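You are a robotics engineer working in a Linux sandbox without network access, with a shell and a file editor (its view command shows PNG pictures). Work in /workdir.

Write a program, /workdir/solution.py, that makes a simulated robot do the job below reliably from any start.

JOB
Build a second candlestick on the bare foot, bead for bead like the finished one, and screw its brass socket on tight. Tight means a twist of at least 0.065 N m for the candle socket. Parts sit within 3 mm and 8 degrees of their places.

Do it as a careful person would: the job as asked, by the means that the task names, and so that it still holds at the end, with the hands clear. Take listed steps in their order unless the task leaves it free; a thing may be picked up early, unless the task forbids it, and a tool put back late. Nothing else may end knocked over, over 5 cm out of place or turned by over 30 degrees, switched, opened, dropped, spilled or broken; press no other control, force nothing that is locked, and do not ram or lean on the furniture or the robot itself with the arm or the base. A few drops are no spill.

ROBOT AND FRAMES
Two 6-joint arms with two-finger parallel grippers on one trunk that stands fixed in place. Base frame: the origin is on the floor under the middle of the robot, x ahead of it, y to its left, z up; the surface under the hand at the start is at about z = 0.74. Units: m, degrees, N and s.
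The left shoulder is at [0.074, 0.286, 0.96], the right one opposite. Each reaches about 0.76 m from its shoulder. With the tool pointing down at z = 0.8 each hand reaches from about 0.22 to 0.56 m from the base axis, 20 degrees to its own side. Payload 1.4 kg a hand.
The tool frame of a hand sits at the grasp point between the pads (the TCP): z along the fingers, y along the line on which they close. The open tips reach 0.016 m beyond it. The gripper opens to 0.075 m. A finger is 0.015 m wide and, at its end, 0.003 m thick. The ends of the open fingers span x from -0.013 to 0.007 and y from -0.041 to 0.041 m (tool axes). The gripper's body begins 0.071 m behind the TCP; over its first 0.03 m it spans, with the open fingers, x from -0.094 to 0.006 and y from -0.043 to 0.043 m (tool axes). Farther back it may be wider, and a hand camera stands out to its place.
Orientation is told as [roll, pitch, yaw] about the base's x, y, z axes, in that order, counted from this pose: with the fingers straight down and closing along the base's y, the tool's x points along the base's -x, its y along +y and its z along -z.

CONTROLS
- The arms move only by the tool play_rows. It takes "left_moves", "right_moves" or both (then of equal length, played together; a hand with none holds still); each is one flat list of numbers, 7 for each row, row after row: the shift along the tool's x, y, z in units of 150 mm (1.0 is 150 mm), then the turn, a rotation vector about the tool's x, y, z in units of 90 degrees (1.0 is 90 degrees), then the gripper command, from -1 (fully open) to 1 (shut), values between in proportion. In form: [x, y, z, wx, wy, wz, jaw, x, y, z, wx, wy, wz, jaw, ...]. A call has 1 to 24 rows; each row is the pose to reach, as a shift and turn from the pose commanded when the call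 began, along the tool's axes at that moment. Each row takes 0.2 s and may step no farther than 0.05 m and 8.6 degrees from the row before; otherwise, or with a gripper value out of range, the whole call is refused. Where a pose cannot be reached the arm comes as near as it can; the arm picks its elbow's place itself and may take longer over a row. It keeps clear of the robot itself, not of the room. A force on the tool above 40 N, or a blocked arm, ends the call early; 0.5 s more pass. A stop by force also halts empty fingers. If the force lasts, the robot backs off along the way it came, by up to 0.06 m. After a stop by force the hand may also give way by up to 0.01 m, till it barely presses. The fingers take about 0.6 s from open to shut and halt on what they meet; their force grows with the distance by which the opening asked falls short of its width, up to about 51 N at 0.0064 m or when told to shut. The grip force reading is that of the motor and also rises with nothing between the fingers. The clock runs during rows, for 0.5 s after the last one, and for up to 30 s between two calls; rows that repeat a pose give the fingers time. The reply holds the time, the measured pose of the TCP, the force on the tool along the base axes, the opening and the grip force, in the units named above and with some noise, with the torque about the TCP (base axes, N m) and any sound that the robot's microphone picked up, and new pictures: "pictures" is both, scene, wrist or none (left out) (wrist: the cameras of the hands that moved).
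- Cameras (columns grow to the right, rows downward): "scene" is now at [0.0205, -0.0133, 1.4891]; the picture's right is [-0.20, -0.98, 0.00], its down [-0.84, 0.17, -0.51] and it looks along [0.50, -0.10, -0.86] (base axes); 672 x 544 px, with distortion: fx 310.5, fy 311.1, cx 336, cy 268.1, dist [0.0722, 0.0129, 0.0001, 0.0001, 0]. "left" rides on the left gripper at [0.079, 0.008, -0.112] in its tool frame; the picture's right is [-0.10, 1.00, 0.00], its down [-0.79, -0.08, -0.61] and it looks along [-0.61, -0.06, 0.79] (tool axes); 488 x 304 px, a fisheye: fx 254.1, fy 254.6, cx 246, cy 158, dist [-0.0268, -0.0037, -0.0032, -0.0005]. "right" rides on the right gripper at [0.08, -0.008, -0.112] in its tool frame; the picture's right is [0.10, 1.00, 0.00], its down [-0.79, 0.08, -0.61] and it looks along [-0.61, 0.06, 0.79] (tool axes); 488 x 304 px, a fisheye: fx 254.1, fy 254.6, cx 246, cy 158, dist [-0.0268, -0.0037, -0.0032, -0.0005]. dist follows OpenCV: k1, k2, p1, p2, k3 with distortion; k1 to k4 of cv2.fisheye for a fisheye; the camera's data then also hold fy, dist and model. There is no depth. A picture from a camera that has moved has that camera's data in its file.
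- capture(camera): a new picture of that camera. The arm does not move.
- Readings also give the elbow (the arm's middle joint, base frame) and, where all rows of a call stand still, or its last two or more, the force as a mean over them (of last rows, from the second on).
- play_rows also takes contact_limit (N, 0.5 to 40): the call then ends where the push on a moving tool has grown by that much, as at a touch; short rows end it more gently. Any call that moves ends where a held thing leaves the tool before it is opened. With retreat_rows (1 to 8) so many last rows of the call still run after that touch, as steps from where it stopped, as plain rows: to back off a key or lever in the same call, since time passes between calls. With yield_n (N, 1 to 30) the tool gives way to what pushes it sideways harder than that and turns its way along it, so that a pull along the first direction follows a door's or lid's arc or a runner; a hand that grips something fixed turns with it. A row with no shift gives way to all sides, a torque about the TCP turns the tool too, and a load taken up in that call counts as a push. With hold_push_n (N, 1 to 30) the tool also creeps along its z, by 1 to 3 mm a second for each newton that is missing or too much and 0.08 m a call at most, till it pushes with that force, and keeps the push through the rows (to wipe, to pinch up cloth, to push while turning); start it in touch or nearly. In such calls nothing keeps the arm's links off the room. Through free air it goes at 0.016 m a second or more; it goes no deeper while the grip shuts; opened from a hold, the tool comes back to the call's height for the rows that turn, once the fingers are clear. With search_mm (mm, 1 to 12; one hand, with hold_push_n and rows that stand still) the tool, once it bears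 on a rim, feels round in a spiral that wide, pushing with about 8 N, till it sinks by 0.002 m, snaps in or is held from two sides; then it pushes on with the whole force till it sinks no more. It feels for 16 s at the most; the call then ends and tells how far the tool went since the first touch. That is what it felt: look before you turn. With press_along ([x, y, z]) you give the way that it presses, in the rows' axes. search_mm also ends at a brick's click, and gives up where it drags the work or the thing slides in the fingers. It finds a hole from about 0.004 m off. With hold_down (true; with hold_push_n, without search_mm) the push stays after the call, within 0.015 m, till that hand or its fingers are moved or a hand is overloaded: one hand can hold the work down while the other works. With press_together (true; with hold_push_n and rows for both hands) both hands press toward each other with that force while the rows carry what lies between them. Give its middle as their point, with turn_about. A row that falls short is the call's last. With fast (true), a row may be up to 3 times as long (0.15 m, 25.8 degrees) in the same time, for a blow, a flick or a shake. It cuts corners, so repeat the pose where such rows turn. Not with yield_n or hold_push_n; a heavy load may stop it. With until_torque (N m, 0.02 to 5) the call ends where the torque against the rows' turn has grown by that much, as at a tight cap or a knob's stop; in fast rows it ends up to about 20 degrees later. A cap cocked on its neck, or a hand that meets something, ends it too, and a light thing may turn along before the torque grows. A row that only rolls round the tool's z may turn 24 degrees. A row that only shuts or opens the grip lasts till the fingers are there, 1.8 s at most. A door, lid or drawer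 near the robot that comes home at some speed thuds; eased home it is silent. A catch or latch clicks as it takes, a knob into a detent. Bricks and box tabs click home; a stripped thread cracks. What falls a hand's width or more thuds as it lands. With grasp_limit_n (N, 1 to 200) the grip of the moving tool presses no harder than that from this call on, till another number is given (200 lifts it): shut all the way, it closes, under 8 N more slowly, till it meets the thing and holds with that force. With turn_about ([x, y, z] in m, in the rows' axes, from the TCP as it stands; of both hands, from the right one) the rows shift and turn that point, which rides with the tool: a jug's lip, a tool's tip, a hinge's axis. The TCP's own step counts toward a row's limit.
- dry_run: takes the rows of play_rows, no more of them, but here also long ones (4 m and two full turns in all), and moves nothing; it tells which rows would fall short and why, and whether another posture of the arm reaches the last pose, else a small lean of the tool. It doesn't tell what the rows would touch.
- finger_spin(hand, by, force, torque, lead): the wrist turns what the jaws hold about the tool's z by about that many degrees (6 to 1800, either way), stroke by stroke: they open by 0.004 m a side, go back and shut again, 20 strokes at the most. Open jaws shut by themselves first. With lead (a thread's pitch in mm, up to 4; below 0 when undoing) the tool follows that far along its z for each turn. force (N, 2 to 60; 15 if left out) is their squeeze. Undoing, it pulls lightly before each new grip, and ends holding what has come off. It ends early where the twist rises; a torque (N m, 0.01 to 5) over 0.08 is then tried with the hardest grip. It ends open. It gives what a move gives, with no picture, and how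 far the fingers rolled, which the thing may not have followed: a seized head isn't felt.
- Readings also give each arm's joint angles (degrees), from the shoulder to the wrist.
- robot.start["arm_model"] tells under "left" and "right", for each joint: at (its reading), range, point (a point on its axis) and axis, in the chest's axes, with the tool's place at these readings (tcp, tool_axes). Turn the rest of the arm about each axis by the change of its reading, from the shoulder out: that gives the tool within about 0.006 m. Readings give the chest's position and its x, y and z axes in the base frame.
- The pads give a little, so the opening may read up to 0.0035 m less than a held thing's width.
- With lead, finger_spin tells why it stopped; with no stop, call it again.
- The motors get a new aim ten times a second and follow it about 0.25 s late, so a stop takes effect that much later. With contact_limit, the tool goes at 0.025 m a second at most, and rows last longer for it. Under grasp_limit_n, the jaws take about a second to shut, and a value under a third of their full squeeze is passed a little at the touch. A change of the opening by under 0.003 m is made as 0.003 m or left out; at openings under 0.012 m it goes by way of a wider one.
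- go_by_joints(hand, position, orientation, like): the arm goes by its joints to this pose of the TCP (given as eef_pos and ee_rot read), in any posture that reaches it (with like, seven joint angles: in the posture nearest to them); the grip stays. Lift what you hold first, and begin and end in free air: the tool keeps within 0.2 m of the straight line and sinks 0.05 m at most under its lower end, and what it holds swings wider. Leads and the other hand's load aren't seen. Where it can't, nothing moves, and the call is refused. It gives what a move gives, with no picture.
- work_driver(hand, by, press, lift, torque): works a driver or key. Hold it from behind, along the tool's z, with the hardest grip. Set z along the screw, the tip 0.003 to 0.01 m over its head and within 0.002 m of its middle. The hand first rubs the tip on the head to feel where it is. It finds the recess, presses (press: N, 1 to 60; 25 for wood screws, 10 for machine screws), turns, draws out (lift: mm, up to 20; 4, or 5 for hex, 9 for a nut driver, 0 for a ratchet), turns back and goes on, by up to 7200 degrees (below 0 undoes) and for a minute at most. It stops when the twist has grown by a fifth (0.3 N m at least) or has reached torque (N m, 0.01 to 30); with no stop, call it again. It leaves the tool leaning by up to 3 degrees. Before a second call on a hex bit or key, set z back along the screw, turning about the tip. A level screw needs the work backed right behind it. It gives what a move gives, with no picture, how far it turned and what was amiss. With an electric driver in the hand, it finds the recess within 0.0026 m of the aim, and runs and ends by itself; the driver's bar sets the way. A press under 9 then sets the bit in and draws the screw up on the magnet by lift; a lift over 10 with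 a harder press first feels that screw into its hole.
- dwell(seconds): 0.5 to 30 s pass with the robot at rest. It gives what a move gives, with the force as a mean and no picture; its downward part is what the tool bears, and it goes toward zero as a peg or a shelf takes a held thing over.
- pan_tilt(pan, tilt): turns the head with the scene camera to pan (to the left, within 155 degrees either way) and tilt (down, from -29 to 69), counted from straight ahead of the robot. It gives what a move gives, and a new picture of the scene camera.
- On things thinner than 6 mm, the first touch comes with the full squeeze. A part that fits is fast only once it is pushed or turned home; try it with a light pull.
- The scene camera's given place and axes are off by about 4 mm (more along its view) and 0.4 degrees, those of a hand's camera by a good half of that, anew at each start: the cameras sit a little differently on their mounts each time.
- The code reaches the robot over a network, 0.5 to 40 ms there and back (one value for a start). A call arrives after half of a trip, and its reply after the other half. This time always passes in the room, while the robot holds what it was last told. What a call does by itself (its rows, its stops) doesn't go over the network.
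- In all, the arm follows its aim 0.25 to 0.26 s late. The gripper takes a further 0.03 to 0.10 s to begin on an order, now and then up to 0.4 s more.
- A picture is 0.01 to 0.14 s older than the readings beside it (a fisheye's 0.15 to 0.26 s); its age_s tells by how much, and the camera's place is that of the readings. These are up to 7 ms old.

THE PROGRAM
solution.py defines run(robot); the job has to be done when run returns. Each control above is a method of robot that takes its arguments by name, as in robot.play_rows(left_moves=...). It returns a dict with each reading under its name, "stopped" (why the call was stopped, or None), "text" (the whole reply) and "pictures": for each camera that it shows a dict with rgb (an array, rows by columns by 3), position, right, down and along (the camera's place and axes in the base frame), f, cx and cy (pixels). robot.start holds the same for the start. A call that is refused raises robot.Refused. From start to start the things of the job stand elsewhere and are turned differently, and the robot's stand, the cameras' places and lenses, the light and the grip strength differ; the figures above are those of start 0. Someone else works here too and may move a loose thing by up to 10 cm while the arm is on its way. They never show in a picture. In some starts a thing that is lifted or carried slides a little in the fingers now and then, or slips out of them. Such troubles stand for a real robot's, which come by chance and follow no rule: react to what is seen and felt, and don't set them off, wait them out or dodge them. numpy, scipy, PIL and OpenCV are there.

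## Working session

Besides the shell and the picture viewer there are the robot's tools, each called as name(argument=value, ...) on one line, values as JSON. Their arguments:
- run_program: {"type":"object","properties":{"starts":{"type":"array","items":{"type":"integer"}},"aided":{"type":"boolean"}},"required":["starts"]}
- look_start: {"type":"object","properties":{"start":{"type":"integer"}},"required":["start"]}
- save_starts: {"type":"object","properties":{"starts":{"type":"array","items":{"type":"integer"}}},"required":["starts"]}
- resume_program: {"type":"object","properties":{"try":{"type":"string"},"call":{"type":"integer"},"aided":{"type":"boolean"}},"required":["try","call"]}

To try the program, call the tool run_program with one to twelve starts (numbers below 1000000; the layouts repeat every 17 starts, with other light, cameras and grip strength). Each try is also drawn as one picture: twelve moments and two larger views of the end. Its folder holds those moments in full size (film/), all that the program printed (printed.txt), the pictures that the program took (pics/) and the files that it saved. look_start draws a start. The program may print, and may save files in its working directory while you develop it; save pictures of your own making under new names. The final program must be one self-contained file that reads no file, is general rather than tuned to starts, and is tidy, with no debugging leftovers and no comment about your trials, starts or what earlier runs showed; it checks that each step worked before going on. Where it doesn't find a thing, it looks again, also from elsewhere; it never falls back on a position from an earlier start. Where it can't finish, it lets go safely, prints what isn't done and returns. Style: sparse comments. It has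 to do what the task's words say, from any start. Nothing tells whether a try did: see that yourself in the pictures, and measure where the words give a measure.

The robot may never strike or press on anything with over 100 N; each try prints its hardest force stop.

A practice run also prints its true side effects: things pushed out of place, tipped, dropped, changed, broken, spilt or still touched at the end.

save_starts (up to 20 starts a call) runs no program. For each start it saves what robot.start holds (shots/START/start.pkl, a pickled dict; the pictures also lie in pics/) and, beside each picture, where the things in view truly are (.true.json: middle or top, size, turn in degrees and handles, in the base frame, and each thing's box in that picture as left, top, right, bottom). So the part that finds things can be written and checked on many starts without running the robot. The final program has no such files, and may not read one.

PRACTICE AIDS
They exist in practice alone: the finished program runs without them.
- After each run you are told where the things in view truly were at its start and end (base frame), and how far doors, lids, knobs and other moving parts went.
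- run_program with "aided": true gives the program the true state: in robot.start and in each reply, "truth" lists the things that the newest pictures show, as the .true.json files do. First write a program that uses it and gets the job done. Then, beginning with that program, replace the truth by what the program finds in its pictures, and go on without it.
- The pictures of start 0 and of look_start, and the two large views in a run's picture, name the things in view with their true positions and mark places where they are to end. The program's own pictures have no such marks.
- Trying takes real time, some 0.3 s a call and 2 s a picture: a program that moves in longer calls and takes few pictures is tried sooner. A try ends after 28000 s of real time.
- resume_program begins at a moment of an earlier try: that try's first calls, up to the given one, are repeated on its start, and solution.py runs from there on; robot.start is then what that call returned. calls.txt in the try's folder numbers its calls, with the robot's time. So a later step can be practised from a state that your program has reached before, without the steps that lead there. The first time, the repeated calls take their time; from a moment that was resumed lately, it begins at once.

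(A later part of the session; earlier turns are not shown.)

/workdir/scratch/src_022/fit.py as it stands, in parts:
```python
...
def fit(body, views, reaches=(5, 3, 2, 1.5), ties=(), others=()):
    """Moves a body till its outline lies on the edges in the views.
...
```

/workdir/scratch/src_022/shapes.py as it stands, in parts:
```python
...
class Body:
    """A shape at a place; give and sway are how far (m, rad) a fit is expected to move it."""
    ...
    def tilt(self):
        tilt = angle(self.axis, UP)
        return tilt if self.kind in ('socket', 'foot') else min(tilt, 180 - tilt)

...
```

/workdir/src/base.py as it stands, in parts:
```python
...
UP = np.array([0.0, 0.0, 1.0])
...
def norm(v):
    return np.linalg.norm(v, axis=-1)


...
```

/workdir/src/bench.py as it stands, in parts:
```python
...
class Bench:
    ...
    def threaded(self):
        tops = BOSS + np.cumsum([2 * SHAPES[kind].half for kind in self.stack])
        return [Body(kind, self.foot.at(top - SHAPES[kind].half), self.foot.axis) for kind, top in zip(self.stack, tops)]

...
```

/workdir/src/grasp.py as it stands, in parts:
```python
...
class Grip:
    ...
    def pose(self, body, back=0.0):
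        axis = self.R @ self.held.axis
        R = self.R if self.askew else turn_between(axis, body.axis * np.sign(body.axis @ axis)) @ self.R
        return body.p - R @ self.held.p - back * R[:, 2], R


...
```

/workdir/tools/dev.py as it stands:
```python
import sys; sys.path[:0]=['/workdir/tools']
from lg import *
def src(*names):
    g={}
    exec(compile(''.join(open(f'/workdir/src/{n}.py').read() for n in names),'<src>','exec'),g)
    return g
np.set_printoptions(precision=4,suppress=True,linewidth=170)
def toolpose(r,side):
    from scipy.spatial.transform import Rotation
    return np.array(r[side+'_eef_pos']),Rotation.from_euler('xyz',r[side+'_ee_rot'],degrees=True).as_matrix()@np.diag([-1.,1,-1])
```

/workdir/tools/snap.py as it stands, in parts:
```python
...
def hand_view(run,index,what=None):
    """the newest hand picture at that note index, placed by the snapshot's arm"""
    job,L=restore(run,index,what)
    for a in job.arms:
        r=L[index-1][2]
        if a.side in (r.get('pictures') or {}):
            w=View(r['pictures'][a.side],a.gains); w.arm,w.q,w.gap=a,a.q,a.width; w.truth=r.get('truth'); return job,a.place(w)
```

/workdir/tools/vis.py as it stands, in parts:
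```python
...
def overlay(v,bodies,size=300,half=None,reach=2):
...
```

```bash
cd /workdir && cat src/bench.py src/model.py src/pose.py src/rec.py scratch/e14.py mk.sh; cat tools/snap.py tools/ed.py
```

```text
BOSS, TIP = -0.062, 0.084


class Bench:
    """What is known to stand and lie on the work top."""

    def __init__(self, view):
        self.things, self.stack = [], []
        self.foot, self.model, self.desk = None, None, Desk(view)
        self.update(view)

    def top(self):
        return BOSS + sum(2 * SHAPES[kind].half for kind in self.stack)

    def threaded(self):
        tops = BOSS + np.cumsum([2 * SHAPES[kind].half for kind in self.stack])
        return [Body(kind, self.foot.at(top - SHAPES[kind].half), self.foot.axis) for kind, top in zip(self.stack, tops)]

    def stands(self):
        return [self.foot, self.model, Body('stack', self.model.p, self.model.axis)] + self.threaded()

    def is_level(self, body):
        """Whether it lies wholly on the board or wholly off it."""
        return abs(self.desk.past_board(body.p)) > body.shape.radius + 0.004

    def update(self, view, loads=()):
        """Takes in a picture of the scene camera; what has stayed in place keeps its known pose."""
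        places = stands(view, self.desk)
        if len(places) < 2:
            raise Trouble('the two feet are not both in sight')
        known = [self.model, self.foot]
        if self.foot:
            places = min(places, places[::-1], key=lambda ps: sum(norm(p - body.p) for p, body in zip(ps, known)))
        self.model, self.foot = (body if body and norm((body.at(-0.079) - p)[:2]) < 0.009 else Body('foot', p + 0.077 * UP)
                                 for body, p in zip(known, places))
        behind = paint(view, self.stands(), 0.012) | ~view.free
        old, self.things = self.things, []
        for kind, p, _, _ in loose_things(view, [*self.stands(), *loads], 0.004, self.desk):
            same = [body for body in old if body.kind == kind and norm((body.p - p)[:2]) < body.shape.radius * 0.9]
            self.things.append(same[0] if same else Body(kind, p))
            old = [body for body in old if body not in same]
        for body in old:
            column, row = np.clip(view.project(body.p).astype(int), 0, np.array(behind.shape[::-1]) - 1)
            self.things += [body] if behind[row, column] else []

    def add_from(self, view, loads=()):
        """Takes in things that only a hand's camera shows."""
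        for kind, p, _, whole in loose_things(view, [*self.stands(), *self.things, *loads], 0.012, self.desk):
            self.things += [Body(kind, p)] if whole and norm(p - view.p) < 0.4 else []

    def posts(self, low, tall, skip=()):
        """Cylinders round the things, with a margin for the low ones and one for the tall ones."""
        posts = [(*body.p[:2], body.p[2] + body.shape.below(-body.axis),
                  body.shape.radius if body.examined and body.tilt() < 5 else body.shape.size, low)
                 for body in self.things if body not in skip]
        for stand in (self.foot, self.model):
            if stand in skip:
                continue
            slope = norm(stand.axis[:2]) if stand.examined else 0.2 * (not self.is_level(stand))
            posts += [(*stand.at(h)[:2], stand.at(h)[2] + r * slope, r, low) for r, h in ((0.048, -0.078), (0.03, -0.071))]
            if stand is self.model:
                parts = [(0.113, 0.021)]
            else:
                parts = [(self.top(), 0.021 if 'socket' in self.stack else 0.017)] + [(h, 0.003) for h in (-0.04, 0.0, 0.04, TIP)]
            posts += [(*stand.at(h)[:2], stand.at(h)[2], r + slope * (0.04 if stand.examined else h + TIP), tall) for h, r in parts]
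        return posts

    def others(self, body):
        return [other for other in self.things + self.stands() if norm(other.p - body.p) > 1e-6]

    def rest(self, body, views, others):
        """Refines a pose by what the body lies on."""
        for level in (TABLE, BOARD):
            if abs(body.lowest() - level) < 0.0045:
                if body.tilt() < (3 if body.kind == 'foot' else 8) and self.is_level(body):
                    body.axis, body.sway = UP.copy(), 0.001
                fit(body, views, (2.5, 1.5), [(UP, level + body.shape.below(body.axis), 0.00015)], others)
        body.examined = True
        return body

    def free_room(self, spots, skip):
        """How far each spot is from the nearest thing; tall things count as wider."""
        return np.min([norm(spots[:, :2] - [x, y]) - size - 0.05 * (top > BOARD + 0.1) for x, y, top, size, _ in self.posts(0, 0, skip)], 0)

    def free_spots(self, radius, clear, skip):
        """Level places on the work top where a thing of that radius keeps clear of all else."""
        grid = np.stack(np.meshgrid(np.arange(0.2, 0.56, 0.01), np.arange(-0.46, 0.47, 0.01)), -1).reshape(-1, 2)
        past = self.desk.past_board(grid)
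        free = (np.abs(past) > radius + 0.012) & (past < 0.17) & (depth_inside(self.desk.top, grid) > radius + 0.01)
        free &= (grid[:, 0] > 0.19 + radius) & (self.free_room(grid, skip) > radius + clear)
        return np.column_stack([grid, self.desk.level(grid)])[free]

    def over_ground(self, points, leaning=None):
        """Height over the table and the board, which lies wholly behind the lower face of a disc that leans on it."""
        z = points[..., 2]
        gap = np.minimum(z - TABLE, np.hypot(np.maximum(self.desk.past_board(points) - 0.003, 0), np.maximum(z - BOARD, 0)))
        if leaning:
            axis = leaning.axis * np.sign(leaning.axis[2])
            gap = np.maximum(gap, np.minimum(z - leaning.lowest(), (points - leaning.p) @ axis + leaning.shape.half))
        return gap


def find_stand(rough, views, desk, others, bare):
    """The pose of a foot in close views; near the board's edge it may lean on it."""
    base = rough.at(-0.079)
    past, trials = desk.past_board(base), []
    outward = unit([desk.past_board(base + step) - past for step in np.eye(3) * 0.001])
    for tilt in (0, 0.19) if bare and abs(past) < 0.06 else (0,):
        axis = unit(UP + tilt * outward)
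        trial = Body('foot', base + 0.079 * axis, axis, 0.006, 0.1 if bare else 0.02)
        screens = others if bare else others + [Body('stack', trial.p)]
        trials.append(fit(trial, views, (10, 6, 4, 2.5, 1.5), others=screens))
    return max(trials, key=lambda trial: trial.score)


def colours_along(stand, views):
    """For each colour, its share of the left, middle and right of a stand's front, millimetre by millimetre from the boss up."""
    heights = BOSS + 0.001 * (np.arange(190) + 0.5)
    hits, seen = dict.fromkeys(COLOURS, 0), 1e-6
    for view in views:
        front = unit(across(view.p - stand.p, stand.axis))
        spots = 0.011 * front + np.outer([-0.005, 0, 0.005], np.cross(front, stand.axis))
        pixels = view.project(stand.at(heights[:, None])[:, None] + spots)
        columns, rows = np.moveaxis(np.clip(pixels.round().astype(int), 0, np.array(view.rgb.shape[1::-1]) - 1), -1, 0)
        _, sat, value = np.moveaxis(cv2.cvtColor(view.light, cv2.COLOR_RGB2HSV), -1, 0)
        masks = dict(colour_masks(view), white=(sat < 0.25) & (value > 0.22), black=(sat < 0.45) & (value < 0.2))
        free = view.free[rows, columns]
        seen = seen + free
        for name in COLOURS:
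            hits[name] = hits[name] + (masks[name][rows, columns] & free)
    return {name: hit / seen for name, hit in hits.items()}


def beads_shown(stand, views, kinds):
    """How well each of these beads shows in its place on a stand."""
    shares = colours_along(stand, views)
    tops = np.cumsum([round(2000 * SHAPES[kind].half) for kind in kinds])
    return [shares[SHAPES[kind].colour][bottom:top].mean(0).min() for kind, bottom, top in zip(kinds, [0, *tops], tops)]


def read_beads(stand, views):
    """The beads on a finished candlestick from the foot up, and how well the least clear of them shows."""
    share = {name: shares.mean(1) for name, shares in colours_along(stand, views).items()}
    best = {0: (0.0, [], 1.0)}
    for top in range(145):
        if top in best:
            total, kinds, least = best[top]
            for kind in BEADS:
                shape = SHAPES[kind]
                length = round(2000 * shape.half)
                run = share[shape.colour][top:top + length]
                longer = (total + run.sum() - 0.3 * length, kinds + [kind], min(least, run.mean()))
                best[top + length] = max(longer, best.get(top + length, longer))
    ends = [(total + share['brass'][top:top + 30].sum() - 0.5 * share['brass'][top + 44:].sum(), kinds, least)
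            for top, (total, kinds, least) in best.items() if 128 <= top <= 143]
    return max(ends)[1:]


def socket_gap(foot, seated, views):
    """How far the socket stands above its seat."""
    ties = [(way, way @ seated.p, 0.0005) for way in frame_of(foot.axis)]
    trials = [fit(Body('socket', seated.at(gap), foot.axis, 0.003, 0.01), views, (4, 2.5, 1.5), ties) for gap in (0, 0.003, 0.006)]
    return (max(trials, key=lambda trial: trial.score).p - seated.p) @ foot.axis


def spread_axes(count):
    z = 1 - 2 * (np.arange(count) + 0.5) / count
    turn = np.arange(count) * math.pi * (3 - math.sqrt(5))
    return np.column_stack([np.sqrt(1 - z * z) * np.cos(turn), np.sqrt(1 - z * z) * np.sin(turn), z])


def opening_marks(body, view, axes):
    """For each of the axes, how well the openings that it would show are borne out by dark spots."""
    level = cv2.GaussianBlur(view.light @ np.float32(np.array(COLOURS[body.shape.colour][3]) + 0.3), (0, 0), 1.0)
    side = unit(np.cross(axes, [0.6, 0.8, 0.01]))
    ring = CIRCLE[::9] @ np.stack([side, np.cross(axes, side)], 1)
    marks = 0
    for radius, height in body.shape.openings:
        centres = body.p + height * axes
        at = np.float32(view.project(np.concatenate([centres[:, None], centres[:, None] + (radius + 0.003) * ring], 1)))
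        shades = cv2.remap(level, at[..., 0], at[..., 1], cv2.INTER_LINEAR)
        round_it = np.sort(shades[:, 1:], 1)[:, 1]
        facing = (unit(view.p - centres) * axes).sum(1) * np.sign(height)
        dark = np.clip((round_it - shades[:, 0]) / np.maximum(np.median(shades[:, 1:], 1), 0.02), -0.2, 0.7)
        marks = marks + np.clip((facing - 0.25) / 0.25, 0, 1) * (dark - 0.2)
    return marks


def likely_axes(body, found):
    """Axes of the body that suit the outlines of its patches and their dark spots, the best first."""
    axes = spread_axes(1600)[:1600 if body.kind == 'socket' else 800]
    shifts = np.column_stack([CIRCLE[::2], np.ones(len(CIRCLE[::2]))])
    costs = 0
    for patch in found:
        ways = CIRCLE[::2] @ np.array(frame_of(patch.sight))
        seen = (patch.rays @ ways.T / (patch.rays @ patch.sight)[:, None]).max(0) * norm(body.p - patch.view.p)
        along, profile = axes @ ways.T, body.shape.profile[:, :, None, None]
        misses = seen - (profile[:, 0] * np.sqrt(1 - along ** 2) + profile[:, 1] * along).max(0)
        misses -= misses @ shifts @ np.linalg.pinv(shifts)
        costs = costs + np.log(1 + (misses ** 2).mean(1) / 0.0004 ** 2) - 2.5 * opening_marks(body, patch.view, axes)
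    chosen = []
    for _ in range(3):
        chosen.append(axes[costs.argmin()])
        costs[(axes @ chosen[-1] if body.kind == 'socket' else np.abs(axes @ chosen[-1])) > 0.92] = np.inf
    return chosen


def patch_of(body, view, others):
    """The patch of the body's colour that lies nearest to where it should show."""
    alike = [other for other in others if other.shape.colour == body.shape.colour or other.kind == 'stack']
    found = [(patch, *patch.at(body.p[2])) for patch in patches(view, colour_masks(view)[body.shape.colour] & ~paint(view, alike, 0.002))]
    found = [(norm(p - body.p), patch) for patch, p, radius in found if 0.55 < radius / body.shape.radius < 1.45]
    miss, patch = min(found, key=lambda pair: pair[0], default=(1, None))
    return patch if miss < 0.025 else None


def find_pose(body, views, others):
    """The place and axis of a loose part in close views, as a new body; None if it is not there any more."""
    found = [patch_of(body, view, others) for view in views]
    if found[-1] is None:
        return None
    found = [patch for patch in found if patch]
    rows = [np.eye(3) - np.outer(patch.sight, patch.sight) for patch in found]
    wanted = [row @ patch.view.p for row, patch in zip(rows, found)]
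    p = np.linalg.lstsq(np.vstack(rows + [0.1 * UP]), np.concatenate(wanted + [[0.1 * body.p[2]]]), rcond=None)[0]
    views, trials = [patch.view for patch in found], []
    for axis in [UP] + likely_axes(Body(body.kind, p), found):
        trial = fit(Body(body.kind, p, axis, 0.004, 0.25), views, (6, 4, 2.5, 1.5) if body.kind == 'socket' else (4, 2.5, 1.5), others=others)
        trial.merit = trial.score + 0.2 * np.mean([opening_marks(trial, view, trial.axis[None]) for view in views])
        trials.append(trial)
    return max(trials, key=lambda trial: trial.merit)


import pickle, time, traceback
def plain(x, memo):
    if id(x) in memo: return memo[id(x)]
    if isinstance(x, Rec) or isinstance(x, np.random.Generator): return None
    if isinstance(x, (list, tuple)): return type(x)(plain(y, memo) for y in x)
    if isinstance(x, Shape): return None
    if isinstance(x, (Job, Arm, Body, Bench, Desk, View, Kinematics)):
        memo[id(x)] = d = {'__class': type(x).__name__}
        d.update({k: plain(v, memo) for k, v in vars(x).items() if k not in ('light', 'rgb', 'masks', 'free', 'reply')})
        return d
    return np.array(x) if isinstance(x, np.ndarray) else x
def snap(what):
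    if hasattr(note, 'job'): note.snaps.append((len(note.robot.log), what, plain(note.job, {})))
def note(*a):
    r = note.robot
    if a[0] not in ('miss', 'stroke', 'at grip', 'closed'): snap(a[0])
    t = next((x[2]['time'] for x in r.log[::-1] if 'time' in x[2]), 0)
    print('[%d %.0fs]' % (len(r.log), t), *[round(float(x), 4) if isinstance(x, float) else x.round(1 if np.abs(x).max() > 1 else 3) if isinstance(x, np.ndarray) and x.size else x for x in a], file=note.out, flush=True)
def tag(name, **data):
    note.robot.log[-1] = note.robot.log[-1][:3] + (name,)
    note.robot.log.append(('data', data, {}, name))
KIND={'blue r':'blue','brass ':'spacer','red bi':'red','white ':'white','green ':'green','orange':'orange','candle ':'socket','purple':'purple','black ':'black','candles':'foot'}
def truth_near(kind, p):
    for x in note.robot.log[::-1][:3]:
        T = [t for t in x[2].get('truth') or [] if KIND.get(t['name'][:7], KIND.get(t['name'][:6])) == kind and norm(p - t['centre']) < .06]
        if T: return min(T, key=lambda t: norm(p - t['centre']))
def versus(body):
    t = truth_near(body.kind, body.p)
    return 'vs %s t%d' % (((body.p - t['centre']) * 1000).round(1), t['tilt']) if t else ''
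def truly(arm):
    b = arm.carried(); t, f = truth_near(b.kind, b.p), truth_near('foot', note.job.bench.foot.p)
    return 'true %s t%d/%d' % ((np.array(f['centre']) + [0, 0, TIP + b.shape.half] - t['centre']) * 1000, t['tilt'], f['tilt']) if t and f else ''
def screwed():
    for x in note.robot.log[::-1][:3]:
        S = {t['name'][:7]: t for t in x[2].get('truth') or []}; s, f = S.get('candle '), S.get('candles')
        if s and f: return 'dz %.0f yaw %d t%d foot %s %d' % ((s['centre'][2] - f['centre'][2]) * 1000, (s['yaw'] - f['yaw']) % 360, s['tilt'], f['centre'][:2], f['yaw'])
    return ''
class Rec:
    def __init__(self, robot):
        self._r, self.start, self.Refused, self.log = robot, robot.start, robot.Refused, [('start', {}, robot.start, '')]
        self.tag = ''
    def __getattr__(self, name):
        f = getattr(self._r, name)
        def call(**kw):
            r = f(**kw)
            self.log.append((name, dict(kw), r, self.tag))
            return r
        return call
    def save(self):
        pickle.dump(self.log, open('log.pkl', 'wb'))

def run(robot):
    np.set_printoptions(precision=4, suppress=True, linewidth=170)
    r = note.robot = Rec(robot); note.out = open('notes.txt', 'w'); note.snaps = []
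    try:
        experiment(r)
    except Exception:
        note(traceback.format_exc()); print(traceback.format_exc()[-300:])
    finally:
        r.save(); pickle.dump(note.snaps, open('snaps.pkl', 'wb'))



def experiment(robot):
    note.job = Job(robot)
    note.job.work()
#!/bin/sh
cd /workdir/src; cat base.py camera.py shapes.py fit.py spot.py pose.py space.py arm.py calib.py bench.py model.py grasp.py cell.py handle.py job.py rec.py ../scratch/$1.py > ../solution.py; cd ..; python3 -c "import runpy;runpy.run_path('solution.py')"; python3 tools/names.py
# rebuilds the Job of a try at a note index: job, L = restore('023_start0', 303)
import sys; sys.path.insert(0,'/workdir/tools')
from vis import *
def note(*a): print(' ', *[x.round(3) if isinstance(x,np.ndarray) else x for x in a])
def versus(b): return ''
truly=tag=screwed=lambda *a,**k:''
np.set_printoptions(precision=3,suppress=True,linewidth=170)
def build(x,memo):
    if id(x) in memo: return memo[id(x)]
    if isinstance(x,(list,tuple)): return type(x)(build(y,memo) for y in x)
    if isinstance(x,dict) and '__class' in x:
        C=globals()[x['__class']]; o=memo[id(x)]=C.__new__(C)
        for k,v in x.items(): setattr(o,k,build(v,memo))
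        if C is Body: o.shape=SHAPES[o.kind]
        if C is View: o.rgb=np.zeros((304,488,3) if o.fisheye else (544,672,3),np.uint8)
        if C is Job: o.rng=np.random.default_rng(0)
        return o
    return x
_C={}
def restore(run,index,what=None):
    if run not in _C: _C[run]=pickle.load(open('/workdir/runs/%s/snaps.pkl'%run,'rb')),load(run)
    S,L=_C[run]
    return build([s for s in S if s[0]<=index and what in(None,s[1])][-1][2],{}),L
def hand_view(run,index,what=None):
    """the newest hand picture at that note index, placed by the snapshot's arm"""
    job,L=restore(run,index,what)
    for a in job.arms:
        r=L[index-1][2]
        if a.side in (r.get('pictures') or {}):
            w=View(r['pictures'][a.side],a.gains); w.arm,w.q,w.gap=a,a.q,a.width; w.truth=r.get('truth'); return job,a.place(w)
def sub(path, old, new, count=1):
    path = '/workdir/src/' + path
    s = open(path).read()
    assert s.count(old) >= 1, (path, old)
    open(path, 'w').write(s.replace(old, new, count))
```

```bash
cd /workdir && cut -c1-150 runs/024_start4/notes.txt | head -90; cat src/calib.py
```

```text
[38 91s] calibration 0.4039 [35, 14]
[45 108s] stand [0.51  0.235 0.835] 1.4098 0.5158 
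[45 108s] model ['blue', 'spacer', 'red', 'white', 'green', 'spacer', 'orange'] 0.6212
[51 122s] stand [0.502 0.043 0.833] 0.0341 0.8603 vs [-1.6  4.6 -1.4] t0
[51 122s] grip foot right 30 False 0.035 0.5498 7.713
[56 137s] hover [-0.8  0.3 -3.3] 0.8964
[59 141s] at grip [ 0.223 -0.263  0.33 ]
[60 144s] closed 0.0051 0.005 57.0
[62 149s] held [14.8 -0.1 29.2] 30.1642 0.0053 [0.84, 0.94] 0.0051 vs [-3.   4.6 -1.8] t2
[64 156s] set down 3.1263 [ 0.328 -0.26   0.857] 0.0
[65 157s] held [15.3 -0.2 29.5] 29.7188 0.0042 [0.87, 0.9] 0.0051 vs [0.3 1.8 0.1] t1
[66 161s] down [-0.    -0.416  0.588] vs [-0.6  1.4  0. ] t0
[75 179s] stand [ 0.329 -0.261  0.826] 0.8309 0.6854 vs [-0.5  0.7  1.7] t0
[80 191s] examined blue 1 [ 0.513 -0.075  0.764] 0.0011 0.5677 vs [-4.6  3.6 -0. ] t0
[80 191s] grip blue right 0 False 0.047 0.4275 0.5238
[83 199s] hover [ 2.2  1.4 -0.6] 0.7981
[84 202s] at grip [-0.213 -0.695  0.861]
[85 205s] closed 0.0321 0.033 14.3
[87 208s] held [1.3 0.1 4.5] -0.8448 -0.0083 [0.56, 0.65] 0.0321 vs [-2.1  5.   0.1] t0
[89 214s] held [1.3 0.1 4.5] -0.8448 -0.0083 [0.8, 0.72] 0.0321 vs [-1.   3.1  1.2] t1
[89 214s] rod [0.917 0.98  0.007] 0.7667 vs [0.1 1.6 0.1] t0
[91 218s] held [1.3 0.1 4.5] -0.8448 -0.0083 [0.69, 0.71] 0.0321 vs [-1.6  2.6  0.6] t1
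[91 218s] rod [-0.407  0.142 -0.008] 0.7964 vs [-0.3  1.7  0.1] t0
[91 218s] miss [-0.9  0.  -4.5] true [-2.  1. -4.] t1/0
[93 221s] held [1.3 0.1 4.5] -0.8448 -0.0083 [0.76, 0.73] 0.0321 vs [-2.4  2.   0.5] t4
[93 221s] rod [-0.751 -0.038 -0.008] 0.8509 vs [-1.1  1.7  0.1] t0
[93 221s] dipped [ 2.1 -0.3 12.6] true [ 0.  0. 13.] t4/0
[94 224s] lowered true [ 0.  1. 79.] t1/0
[100 237s] rod [1.1 2.3 0.1] 0.8451 vs [0.1 4.  0.2] t0
[100 237s] shown [0.714]
[104 248s] examined spacer 1 [0.401 0.143 0.755] 0.0019 0.51 vs [-4.   3.8  0.5] t0
[104 248s] grip spacer right 20 False 0.04 0.3912 1.1677
[109 266s] hover [-0.475 -0.084  0.569] 0.2894
[110 269s] at grip [ 0.5 -0.1  1.4]
[111 273s] closed 0.0 0.026 29.9
[114 279s] TROUBLE the fingers missed the spacer part 
[120 292s] examined spacer 1 [0.399 0.136 0.755] 0.001 0.6122 vs [-4.3  4.   0.5] t0
[120 292s] grip spacer right 20 False 0.04 0.3828 1.1573
[125 308s] hover [-0.004 -0.671  0.276] 0.2163
[125 308s] TROUBLE the spacer part is not where it was seen 
[130 322s] examined spacer 1 [0.398 0.135 0.755] 0.0016 0.3382 vs [-5.1  3.4  0.5] t0
[130 322s] grip spacer right 20 False 0.04 0.3828 1.2056
[135 339s] hover [ 0.799 -0.253  0.705] 0.2838
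[136 341s] at grip [0.246 0.162 0.006]
[137 344s] closed 0.0244 0.026 15.5
[139 348s] TROUBLE the right arm was stopped: stopped in row 10 (right hand): the held thing left the tool; the commanded pose is now the measured one
[144 361s] examined spacer 1 [0.405 0.143 0.755] 0.0013 0.3141 vs [-4.9  3.4  0.5] t0
[144 361s] grip spacer right 20 False 0.04 0.8718 1.6941
[149 378s] hover [ 0.909 -0.357  0.728] 0.2984
[150 381s] at grip [-0.395 -0.145  0.394]
[151 384s] closed 0.0244 0.026 15.6
[153 387s] held [ 7.5  0.2 16.6] 21.7736 0.0017 [0.16, 0.79] 0.0244 vs [-3.2  3.5 -4.7] t0
[156 395s] held [ 7.5  0.2 16.6] 21.7736 0.0017 [0.63, 0.64] 0.0244 vs [ 1.6  3.2 -1. ] t1
[156 395s] rod [-0.3 -1.1 -0. ] 0.8774 vs [-0.3  2.8  0.2] t0
[158 398s] held [ 7.5  0.2 16.6] 21.7736 0.0017 [0.61, 0.65] 0.0244 vs [ 0.6  3.4 -1.2] t1
[158 398s] rod [-0.377 -0.498 -0.01 ] 0.8926 vs [-0.7  2.3  0.2] t0
[158 398s] miss [-0.3 -1.1 -4.1] true [ 1.   0.  -5.5] t1/0
[162 403s] held [ 7.5  0.2 16.6] 21.7736 0.0017 [0.62, 0.7] 0.0244 vs [ 0.5  3.1 -1.3] t1
[162 403s] rod [-0.169  0.135 -0.009] 0.9142 vs [-0.8  2.5  0.2] t0
[162 403s] miss [-0.4  0.3 -4. ] true [ 1.   1.  -5.5] t1/0
[164 406s] held [ 7.5  0.2 16.6] 21.7736 0.0017 [0.68, 0.68] 0.0244 vs [ 0.5  2.7 -2.3] t1
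[164 406s] rod [-0.361 -0.215 -0.017] 0.8938 vs [-1.2  2.3  0.2] t0
[164 406s] dipped [-0.6  0.5  9. ] true [1.  1.  6.5] t1/0
[165 409s] lowered true [ 1.   0.  86.5] t1/0
[171 423s] rod [1.5 1.4 0.1] 0.8619 vs [0.3 3.7 0.2] t0
[171 423s] shown [0.571 0.727]
[178 443s] examined red 2 [0.549 0.133 0.762] 0.4922 0.4154 vs [-2.4  8.3  0.1] t0
[178 443s] grip red left 50 False 0.044 1.2688 3.1081
[181 450s] hover [-0.6 -2.4 -1.2] 0.7456
[184 456s] at grip [-0.4  1.7  5.8]
[185 459s] closed 0.0288 0.03 14.2
[187 462s] held [ 2.1 -0.1  2.9] 50.5086 0.001 [0.66, 0.7] 0.0288 vs [-1.3  5.9 -1.5] t2
[190 471s] held [ 2.1 -0.1  2.9] 50.5086 0.001 [0.72, 0.71] 0.0288 vs [ 0.9  0.3 -1.5] t1
[190 471s] rod [-1.5  0.6 -0. ] 0.5967 vs [-1.2  4.3  0.2] t0
[192 475s] held [ 2.1 -0.1  2.9] 50.5086 0.001 [0.73, 0.77] 0.0288 vs [ 0.5  0.2 -1.4] t0
[192 475s] rod [-0.268  0.308 -0.009] 0.7453 vs [-1.5  4.6  0.2] t0
[192 475s] miss [-6.  -3.6 -0.4] true [-4. -8. -2.] t0/0
[196 479s] held [ 2.1 -0.1  2.9] 50.5086 0.001 [0.69, 0.67] 0.0288 vs [ 3.6  2.  -0.8] t2
[196 479s] rod [1.6 0.6 0. ] 0.0418 vs [0.1 5.2 0.2] t0
[197 481s] TROUBLE the foot is not where it was seen 
[200 488s] held [ 2.1 -0.1  2.9] 50.5086 0.001 [0.7, 0.75] 0.0288 vs [-3.4  4.9 -0.6] t45
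[202 496s] set down 0.9856 [0.29  0.041 0.755] 0.0
[203 496s] held [ 4.8 -0.1  4.8] 51.2915 -0.0041 [0.18, 0.71] 0.0288 vs [-2.6  1.5 -1.6] t2
[204 499s] down [ 5.1 -3.5  1.7] vs [-3.8  0.6 -1.6] t1
[215 523s] stand [ 0.33  -0.259  0.824] 0.1458 0.8326 vs [-0.5  3.   0. ] t0
[220 536s] examined red 1 [0.298 0.038 0.752] 0.001 0.5645 vs [-3.   3.8 -0. ] t0
[220 536s] grip red right 0 False 0.044 0.047 0.1858
[226 554s] hover [-1.1 -4.1 -2.3] 0.6787
[226 554s] TROUBLE the red part is not where it was seen 
[232 568s] examined red 1 [0.297 0.038 0.752] 0.0004 0.6249 vs [-3.9  3.7 -0. ] t0


# usual size and spread of the errors of the joint readings (degrees), the arm's root and the camera's mount (mm, degrees)
ARM_USUAL = np.array([0, 0.3, -0.1, 0, 0, 0, 0, 0, -1.8, 0, -1.05, 0, 0, 0, 0, 0, 0, 0])
ARM_DOUBT = np.array([0.6, 0.5, 0.6, 2.6, 2.2, 2.2, 12, 5, 3, 0.4, 0.4, 0.2, 1.6, 1.3, 2.4, 0.25, 0.2, 0.2])


def in_sight(arm, pixels, gap, margin):
    flat = pixels.reshape(-1, 2)
    free = arm.lens.shows(flat, margin)
    for hull in arm.hulls(gap):
        free &= depth_inside(hull, flat) < -margin
    return free.reshape(pixels.shape[:-1])


def telling_poses(arm, marks, room, count):
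    """Poses from which the marks tell the most about the arm's errors, in a short order."""
    rng = np.random.default_rng(1)
    poses = []
    while len(poses) < 800:
        mark = marks[rng.integers(len(marks))]
        R = tool_axes(arm.kin.bearing(mark) + rng.uniform(-85, 85), rng.uniform(-25, 40), rng.uniform(-25, 25))
        ray = R @ arm.eye_axes @ unit([rng.uniform(-0.5, 0.5), rng.uniform(-0.5, 0), 1])
        q, margin = arm.kin.solve(mark - ray * rng.uniform(0.19, 0.36) - R @ arm.eye, R)
        poses += [q] if margin > 8 else []
    poses = np.array(poses)
    poses = poses[room(poses) > 0.025]
    errors, pixels = arm.errors, arm.pixels(poses, marks[None])
    worth = in_sight(arm, pixels, JAW_SPAN, 25) & (norm(marks - arm.camera(poses)[0][:, None]) < 0.45)
    slopes = []
    for step in np.diag(ARM_DOUBT) / 100:
        arm.set_errors(errors + step)
        slopes.append(100 * (arm.pixels(poses, marks[None]) - pixels) * worth[..., None])
    arm.set_errors(errors)
    slopes = np.stack(slopes, -1).reshape(len(poses), -1, 18)
    gains, known, chosen = slopes.transpose(0, 2, 1) @ slopes, np.eye(18), []
    for _ in range(min(count, len(poses))):
        chosen.append(int(np.argmax(np.linalg.slogdet(known + gains)[1])))
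        known = known + gains[chosen[-1]]
        gains[chosen[-1]] = 0
    order = [arm.q]
    while chosen:
        nearest = min(chosen, key=lambda i: norm((poses[i] - order[-1]) * JOINT_LEVER))
        chosen.remove(nearest)
        order.append(poses[nearest])
    return order[1:]


FINGERTIPS = np.array([(0.0052, -0.0397, 0.0155), (0.0052, 0.0397, 0.0155)])


def find_fingertips(arm, views):
    """Pixels of the two open fingertips, from pictures with changing backgrounds."""
    shades = np.array([view.light.max(2) / np.median(view.light.max(2)[:120]) for view in views])
    grey = np.sort(np.minimum(shades, 1), 0)[-2].astype(np.float32)
    steps, found = np.arange(-24, 24, 0.2, dtype=np.float32), []
    for guess in np.float32(arm.lens.lens((FINGERTIPS - arm.mount[0]) @ arm.mount[1])):
        patch = cv2.remap(grey, *np.meshgrid(guess[0] + steps, guess[1] + steps), cv2.INTER_CUBIC)
        dark = patch < (np.percentile(patch[-30:], 10) + np.median(patch[:70])) / 2
        labels = cv2.connectedComponents(dark.astype(np.uint8))[1]
        rows, columns = np.nonzero(labels == np.bincount(labels[-10:][dark[-10:]]).argmax())
        end = rows[12]
        found.append(guess + [steps[columns[rows < end + 14]].mean(), steps[end]])
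    return np.array(found)


class Calibration:
    """Fits the arms' errors, the scene camera's place and the places of marks to the directions in which these were seen."""

    def __init__(self, arms, scene):
        self.arms, self.scene, self.given = arms, scene, (scene.p, scene.R)
        self.doubt = np.concatenate([ARM_DOUBT, ARM_DOUBT, [5, 5, 6, 0.4, 0.4, 0.4]])
        self.x = np.zeros(len(self.doubt))
        self.middles = [arm.plain.solve(np.array([0.4, 0.5 * arm.plain.root[1], 0.87]), tool_axes(0))[0] for arm in arms]

    def apply(self, x):
        x = x * self.doubt
        for arm, errors in zip(self.arms, x[:36].reshape(2, 18)):
            arm.set_errors(ARM_USUAL + errors)
        self.scene.p, self.scene.R = self.given[0] + x[36:39] / 1000, self.given[1] @ rot(np.radians(x[39:]))

    def solve(self, marks, sights, sharpness, scales):
        """marks are (place, height, how far that may be off); sights are (view, mark's index, direction in the camera's axes)."""
        places, heights, gives = (np.array(column) for column in zip(*marks))
        groups = []
        for arm in self.arms + [None]:
            own = [sight for sight in sights if getattr(sight[0], 'arm', None) is arm]
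            if own:
                groups.append((arm, np.array([view.q for view, _, _ in own]) if arm else None,
                               np.array([i for _, i, _ in own]), unit([way for _, _, way in own])))

        def misses(x):
            self.apply(x[:42])
            points, parts = places + 0.03 * x[42:].reshape(-1, 3), []
            for arm, q, index, ways in groups:
                p, R = arm.camera(q) if arm else (self.scene.p, self.scene.R)
                parts.append((unit(((points[index] - p)[:, None] @ R)[:, 0]) - ways)[:, :2].ravel() / (sharpness if arm else 0.003))
            for arm, q in zip(self.arms, self.middles):
                parts.append((arm.lens.lens((FINGERTIPS - arm.eye) @ arm.eye_axes) - arm.tips).ravel() / 0.35)
                parts.append((arm.kin.pose(q)[0] - arm.plain.pose(q)[0]) / [0.0025, 0.005, 0.002])
            return np.concatenate(parts + [(points[:, 2] - heights) / gives])

        x = np.concatenate([self.x, np.zeros(places.size)])
        for scale in scales:
            miss, step = misses(x), np.zeros(len(x))
            slopes = np.stack([(misses(x + change) - miss) / 1e-3 for change in np.eye(len(x)) * 1e-3], 1)
            for _ in range(3):
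                weight = 1 / (1 + ((miss + slopes @ step) / scale) ** 2)
                step = -np.linalg.solve(slopes.T * weight @ slopes + np.eye(len(x)), slopes.T @ (weight * miss) + x)
            x = x + step
        self.x, self.miss = x[:42], float(np.percentile(np.abs(misses(x)), 70))
        return places + 0.03 * x[42:].reshape(-1, 3)

    def learn(self, views):
        """First by patches of colour, then by the outlines of the beads."""
        bench = Bench(self.scene)
        found = [thing for thing in loose_things(self.scene, bench.stands(), 0.004, bench.desk) if thing[0] != 'socket']
        if len(found) < 4:
            raise Trouble('too few beads are in sight')
        beads = [Body(kind, p) for kind, p, _, _ in found]
        first = [(self.scene, i, way) for i, (_, _, way, _) in enumerate(found)]
        for grow, near, scales in ((0.015, 0.045, (100, 20, 8, 4)), (0.004, 0.012, (8, 4, 2.5, 2))):
            sights = []
            for view in views:
                for kind, p, way, whole in loose_things(view.arm.place(view), bench.stands(), grow, bench.desk):
                    misses = [norm(bead.p - p) if bead.kind == kind else 1 for bead in beads]
                    sights += [(view, int(np.argmin(misses)), way)] if whole and min(misses) < near else []
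            marks = [(bead.p, bench.desk.level(bead.p) + bead.shape.half, 0.001 if bench.is_level(bead) else 0.004) for bead in beads]
            for bead, p in zip(beads, self.solve(marks, first + sights, 0.002, scales)):
                bead.p = p
            bench = Bench(self.scene)
        marks, outlined = [], []
        for i, bead in enumerate(beads):
            own = sorted((view.arm.place(view) for view, k, _ in sights if k == i), key=lambda view: -norm(view.p - bead.p))
            others = bench.stands() + [other for other in beads if other is not bead]
            bead = own and find_pose(bead, own[-3:], others) or bead
            upright = bead.score > 0.5 and bead.tilt() < 12 and bench.is_level(bead)
            marks.append((bead.p, bench.desk.level(bead.p) + bead.shape.half, 0.0003 if upright else 0.005))
            for view in own:
                seen = fit(Body(bead.kind, bead.p, UP if upright else bead.axis, 0.003, 0.02), [view], (3, 2, 1.5), others=others)
                outlined += [(view, i, (seen.p - view.p) @ view.R)] if seen.score > 0.55 else []
        self.solve(marks, first + outlined, 0.0013, (4, 2.5, 2))
        self.count = [sum(view.arm is arm for view, _, _ in outlined) for arm in self.arms]
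```

```bash
cd /workdir && cat tools/vis.py && cat > scratch/h1.py <<'EOF'
import sys; sys.path.insert(0,'/workdir/tools')
from snap import *
import re
for run in sys.argv[1:]:
    kind=None
    for line in open('runs/%s/notes.txt'%run):
        m=re.match(r'\[(\d+) \d+s\] (\w+) (\S+)',line)
        if not m: continue
        if m[2]=='grip': kind=m[3]
        if m[2]=='hover':
            job,view=hand_view(run,int(m[1]),'hover')
            bench=job.bench
            arm=view.arm
            tcp=arm.kin.pose(arm.q)[0]
            body=bench.foot if kind=='foot' else min((b for b in bench.things if b.kind==kind),key=lambda b:norm(b.p-tcp))
            others = bench.things + bench.threaded() if body.kind == 'foot' else bench.others(body)
            ties=[(UP, body.p[2], 0.0004)]
            out=[]
            for give,reaches in ((0.002,(4,2.5,1.5)),(0.006,(12,8,5,2.5,1.5))):
                s=fit(Body(body.kind, body.p, body.axis, give, 0.02), [view], reaches, ties, others)
                out.append('%s %.2f'%(((s.p-body.p)*1000).round(1),s.score))
            print(run,m[1],kind,round(body.tilt()),out)
EOF
python3 scratch/h1.py 024_start0 024_start3 024_start4 024_start5
```

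```text
import sys; sys.path[:0]=['/workdir/tools']
from dev import *
G=src('base','camera','shapes','fit','spot','pose','space','arm','calib','bench','model','grasp','cell','handle','job'); globals().update(G)
KIND={'blue r':'blue','brass ':'spacer','red bi':'red','white ':'white','green ':'green','orange':'orange','candle ':'socket','purple':'purple','black ':'black','candles':'foot'}
def kind(t): return next((v for k,v in KIND.items() if t['name'].startswith(k)),None)
def overlay(v,bodies,size=300,half=None,reach=2):
    c=v.project(bodies[0].p); half=half or 1.35*max(bodies[0].shape.radius,bodies[0].shape.half)/norm(bodies[0].p-v.p)*v.focal[0]+4
    s=size/2/half; M=np.array([[s,0,size/2-s*c[0]],[0,s,size/2-s*c[1]]])
    im=cv2.warpAffine((255*(v.rgb/255.)**.7).astype(np.uint8),M,(size,size),flags=cv2.INTER_CUBIC)
    for b in bodies:
        pts,nr,mi,st,rim=sightings(b,v,reach); px=v.project(pts)
        for p,n,m,k in zip(px,nr,mi,st):
            cv2.circle(im,tuple(((M[:,:2]@p+M[:,2])*16).astype(int)),14,(0,255,0),-1,cv2.LINE_AA,4)
            if k>.3*np.median(st): cv2.circle(im,tuple(((M[:,:2]@(p+m*n)+M[:,2])*16).astype(int)),14,(255,0,255),-1,cv2.LINE_AA,4)
    return im
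024_start0 58 foot 0 ['[-1.1 -0.1 -0.3] 0.86', '[-1.2 -0.2 -0.3] 0.86']
024_start0 85 blue 0 ['[-0.2 -0.4  0.1] 0.76', '[-0.2 -0.4  0.1] 0.76']
024_start0 113 spacer 0 ['[-0.4  0.4 -0. ] 0.52', '[-0.4  0.4 -0. ] 0.54']
024_start0 149 red 0 ['[ 0.9  1.  -0. ] 0.67', '[0.9 1.  0. ] 0.67']
024_start0 177 white 0 ['[ 0.6 -0.4  0.1] 0.70', '[ 0.6 -0.4  0.1] 0.69']
024_start0 206 green 0 ['[ 0.8 -0.2 -0. ] 0.61', '[ 0.8 -0.3 -0. ] 0.61']
024_start0 235 spacer 0 ['[ 1.5 -0.  -0. ] 0.61', '[ 1.5 -0.1 -0. ] 0.65']
024_start0 263 orange 0 ['[ 1.2 -0.5 -0. ] 0.86', '[ 1.3 -0.5 -0.1] 0.86']
024_start0 294 socket 48 ['[-1.3 -0.2  0. ] 0.78', '[-1.3 -0.2  0. ] 0.76']
024_start0 315 socket 45 ['[-0.2 -0.3  0. ] 0.73', '[-0.2 -0.3  0. ] 0.72']
024_start0 333 socket 42 ['[-0.4 -0.3  0. ] 0.78', '[-0.4 -0.3  0. ] 0.78']
024_start0 355 socket 41 ['[-0.8  0.   0. ] 0.76', '[-0.8  0.   0. ] 0.78']
024_start0 376 socket 41 ['[ 0.4 -0.   0. ] 0.73', '[ 0.4 -0.  -0. ] 0.70']
024_start0 397 socket 40 ['[-0.5  0.2 -0. ] 0.69', '[-0.5  0.2  0. ] 0.72']
024_start0 417 socket 42 ['[0.1 0.1 0. ] 0.74', '[0.1 0.1 0. ] 0.74']
024_start0 437 socket 40 ['[ 0.  -0.5 -0. ] 0.66', '[ 0.  -0.5 -0. ] 0.69']
024_start0 459 socket 42 ['[-0.6  0.7 -0. ] 0.72', '[-0.7  0.7  0. ] 0.71']
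024_start0 478 socket 41 ['[-1.  -0.1 -0. ] 0.72', '[-1.  -0.1  0. ] 0.76']
024_start0 498 socket 41 ['[-0.5  0.1 -0. ] 0.76', '[-0.5  0.1 -0. ] 0.76']
024_start0 518 socket 41 ['[ 0.4  0.2 -0. ] 0.75', '[ 0.4  0.2 -0. ] 0.73']
024_start0 538 socket 41 ['[-1.1  0.2 -0. ] 0.74', '[-1.1  0.2 -0. ] 0.75']
024_start0 559 socket 41 ['[-0.7 -0.3  0. ] 0.77', '[-0.7 -0.3  0. ] 0.79']
024_start0 581 socket 41 ['[-0.   0.5  0. ] 0.69', '[-0.   0.5  0. ] 0.67']
024_start3 57 foot 0 ['[ 0.6  0.4 -0.3] 0.87', '[ 0.7  0.5 -0.3] 0.86']
024_start3 86 blue 67 ['[-0.   0.4  0.2] 0.79', '[-0.1  0.4  0.2] 0.78']
024_start3 105 blue 76 ['[0.8 0.  0.1] 0.43', '[0.8 0.  0. ] 0.43']
024_start3 149 spacer 36 ['[ 0.1  1.4 -0.1] 0.30', '[ 0.4  1.  -0. ] 0.27']
024_start3 181 red 1 ['[ 0.2 -0.2  0. ] 0.75', '[ 0.2 -0.2  0. ] 0.70']
024_start3 214 white 42 ['[ 0.5 -0.4 -0. ] 0.43', '[ 0.6 -0.5  0. ] 0.45']
024_start3 240 green 0 ['[ 0.8 -0.4 -0. ] 0.68', '[ 0.9 -0.5 -0. ] 0.67']
024_start3 278 spacer 0 ['[-0.7 -0.8 -0. ] 0.52', '[-0.7 -0.8  0. ] 0.54']
024_start3 309 orange 69 ['[-0.5 -0.  -0. ] 0.88', '[-0.5 -0.  -0. ] 0.88']
024_start3 331 orange 66 ['[-0.  -0.3 -0.1] 0.87', '[-0.1 -0.3 -0.1] 0.89']
024_start3 350 orange 68 ['[-0.2  0.7 -0. ] 0.80', '[-0.2  0.7 -0. ] 0.78']
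024_start4 56 foot 0 ['[-2.4 -1.1 -0.2] 0.76', '[-5.5 -3.8 -0.2] 0.79']
024_start4 83 blue 0 ['[ 2.   1.6 -0.1] 0.79', '[ 2.1  1.6 -0.1] 0.76']
024_start4 109 spacer 0 ['[-0.4  0.3  0. ] 0.31', '[-2.8 -5.7 -0.1] 0.27']
024_start4 125 spacer 0 ['[ 0.2 -0.5  0. ] 0.24', '[-3.6 -5.7 -0.1] 0.26']
024_start4 135 spacer 0 ['[1.1 0.2 0. ] 0.28', '[-2.6 -5.2 -0.1] 0.24']
024_start4 149 spacer 0 ['[1.2 0.1 0. ] 0.29', '[-2.3 -5.5 -0.1] 0.24']
024_start4 181 red 0 ['[-2.2 -2.4 -0.7] 0.61', '[-7.  -1.7 -0.3] 0.54']
024_start4 226 red 0 ['[-1.5 -4.7 -0.1] 0.55', '[-1.6 -5.  -0.1] 0.54']
024_start4 237 red 0 ['[-1.4 -3.9 -0.1] 0.68', '[-1.5 -3.9 -0.1] 0.66']
024_start4 269 white 31 ['[-0.2 -1.1  0.2] 0.72', '[-0.3 -1.1  0.2] 0.69']
024_start4 293 white 0 ['[-0.3 -2.6 -0. ] 0.31', '[-1.6 -5.4 -0. ] 0.65']
024_start4 323 green 0 ['[ 0.2  2.3 -0. ] 0.53', '[ 0.1  2.5 -0. ] 0.54']
024_start4 352 spacer 0 ['[ 1.8 -0.2  0.1] 0.17', '[-4.5 -9.5 -0.1] 0.17']
024_start4 363 spacer 0 ['[1.4 1.1 0.2] 0.20', '[-4.7 -7.7 -0.1] 0.20']
024_start4 375 spacer 0 ['[1.5 0.  0.1] 0.21', '[ -4.8 -11.1  -0.1] 0.17']
024_start4 387 spacer 0 ['[1.2 0.1 0.1] 0.23', '[ -6.  -11.2  -0.1] 0.20']
024_start4 398 spacer 0 ['[2.2 0.8 0.1] 0.18', '[ -4.6 -10.4  -0.1] 0.21']
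024_start4 408 spacer 0 ['[1.6 1.7 0.2] 0.19', '[-5.8 -8.6 -0.1] 0.18']
024_start4 420 spacer 0 ['[-0.4  1.3  0.1] 0.20', '[ -1.5 -11.2  -0.1] 0.17']
024_start4 430 spacer 0 ['[ 2.8 -0.6  0.2] 0.18', '[-7.5 -5.7 -0.1] 0.15']
024_start4 441 spacer 0 ['[1.8 0.1 0.1] 0.22', '[ -5.  -10.8  -0.1] 0.14']
024_start4 451 spacer 0 ['[0.6 1.5 0.1] 0.17', '[ 0.3 -9.5 -0.1] 0.20']
024_start4 461 spacer 0 ['[ 2.6 -0.8  0.2] 0.17', '[-8.1 -6.5 -0.1] 0.18']
024_start4 471 spacer 0 ['[ 2.7 -0.   0.2] 0.25', '[-7.4 -8.4 -0.1] 0.19']
024_start4 481 spacer 0 ['[2.8 0.9 0.2] 0.17', '[-6.6 -8.4 -0.1] 0.20']
024_start4 492 spacer 0 ['[-0.2  2.6  0.2] 0.25', '[  1.5 -10.   -0.1] 0.17']
024_start4 510 spacer 0 ['[ 0.5 -0.7  0. ] 0.24', '[-3.7 -8.7 -0.1] 0.12']
024_start5 56 foot 0 ['[-0.7  0.  -0.2] 0.86', '[-0.8 -0.1 -0.2] 0.86']
024_start5 86 blue 16 ['[-0.3  0.1  0.1] 0.65', '[-0.3  0.1  0.1] 0.64']
024_start5 118 spacer 0 ['[ 0.3 -0.8  0. ] 0.69', '[ 0.4 -0.8 -0. ] 0.60']
024_start5 140 spacer 0 ['[-0.  -0.1  0. ] 0.57', '[0.1 0.  0. ] 0.49']
024_start5 170 red 1 ['[-3.9 -0.  -0.6] 0.63', '[-6.   0.1 -0.2] 0.64']
024_start5 287 red 0 ['[ 0.3 -0.3  0. ] 0.71', '[ 0.3 -0.3  0. ] 0.69']
024_start5 321 white 42 ['[-2.3 -0.9 -0.1] 0.63', '[-2.8 -1.1  0.1] 0.63']
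024_start5 373 green 0 ['[ 0.1  0.7 -0. ] 0.64', '[ 0.   0.7 -0. ] 0.63']
024_start5 401 spacer 0 ['[ 0.7 -1.  -0. ] 0.82', '[ 0.8 -1.1 -0.1] 0.84']
024_start5 419 spacer 0 ['[-0.5  0.1  0. ] 0.54', '[-0.4  0.2  0. ] 0.56']
024_start5 447 orange 0 ['[0.2 0.2 0.2] 0.79', '[0.2 0.3 0.2] 0.83']
024_start5 499 orange 0 ['[ 0.2  0.6 -0. ] 0.82', '[ 0.2  0.6 -0. ] 0.82']
024_start5 525 socket 0 ['[-0.3  0.2  0. ] 0.60', '[-0.3  0.2  0. ] 0.59']
```

```bash
cd /workdir && cat > scratch/h2.py <<'EOF'
import sys; sys.path.insert(0,'/workdir/tools')
from snap import *
ims=[]
for run,i,kind in (('024_start4',109,'spacer'),('024_start4',352,'spacer'),('024_start4',375,'spacer'),('024_start3',149,'spacer')):
    job,view=hand_view(run,i,'hover'); bench=job.bench; arm=view.arm; tcp=arm.kin.pose(arm.q)[0]
    body=min((b for b in bench.things if b.kind==kind),key=lambda b:norm(b.p-tcp))
    others=bench.others(body); ties=[(UP, body.p[2], 0.0004)]
    s=fit(Body(body.kind, body.p, body.axis, 0.006, 0.02), [view], (12,8,5,2.5,1.5), ties, others)
    ims.append(np.vstack([overlay(view,[body],300,50),overlay(view,[s],300,50)]))
    print(arm.side, body.p, s.p)
cv2.imwrite('scratch/m.png',np.hstack(ims)[...,::-1])
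EOF
python3 scratch/h2.py
```

```text
right [0.401 0.143 0.755] [0.398 0.137 0.755]
right [0.416 0.21  0.755] [0.411 0.2   0.755]
right [0.416 0.21  0.755] [0.412 0.199 0.755]
left [ 0.249 -0.174  0.751] [ 0.249 -0.173  0.751]
```

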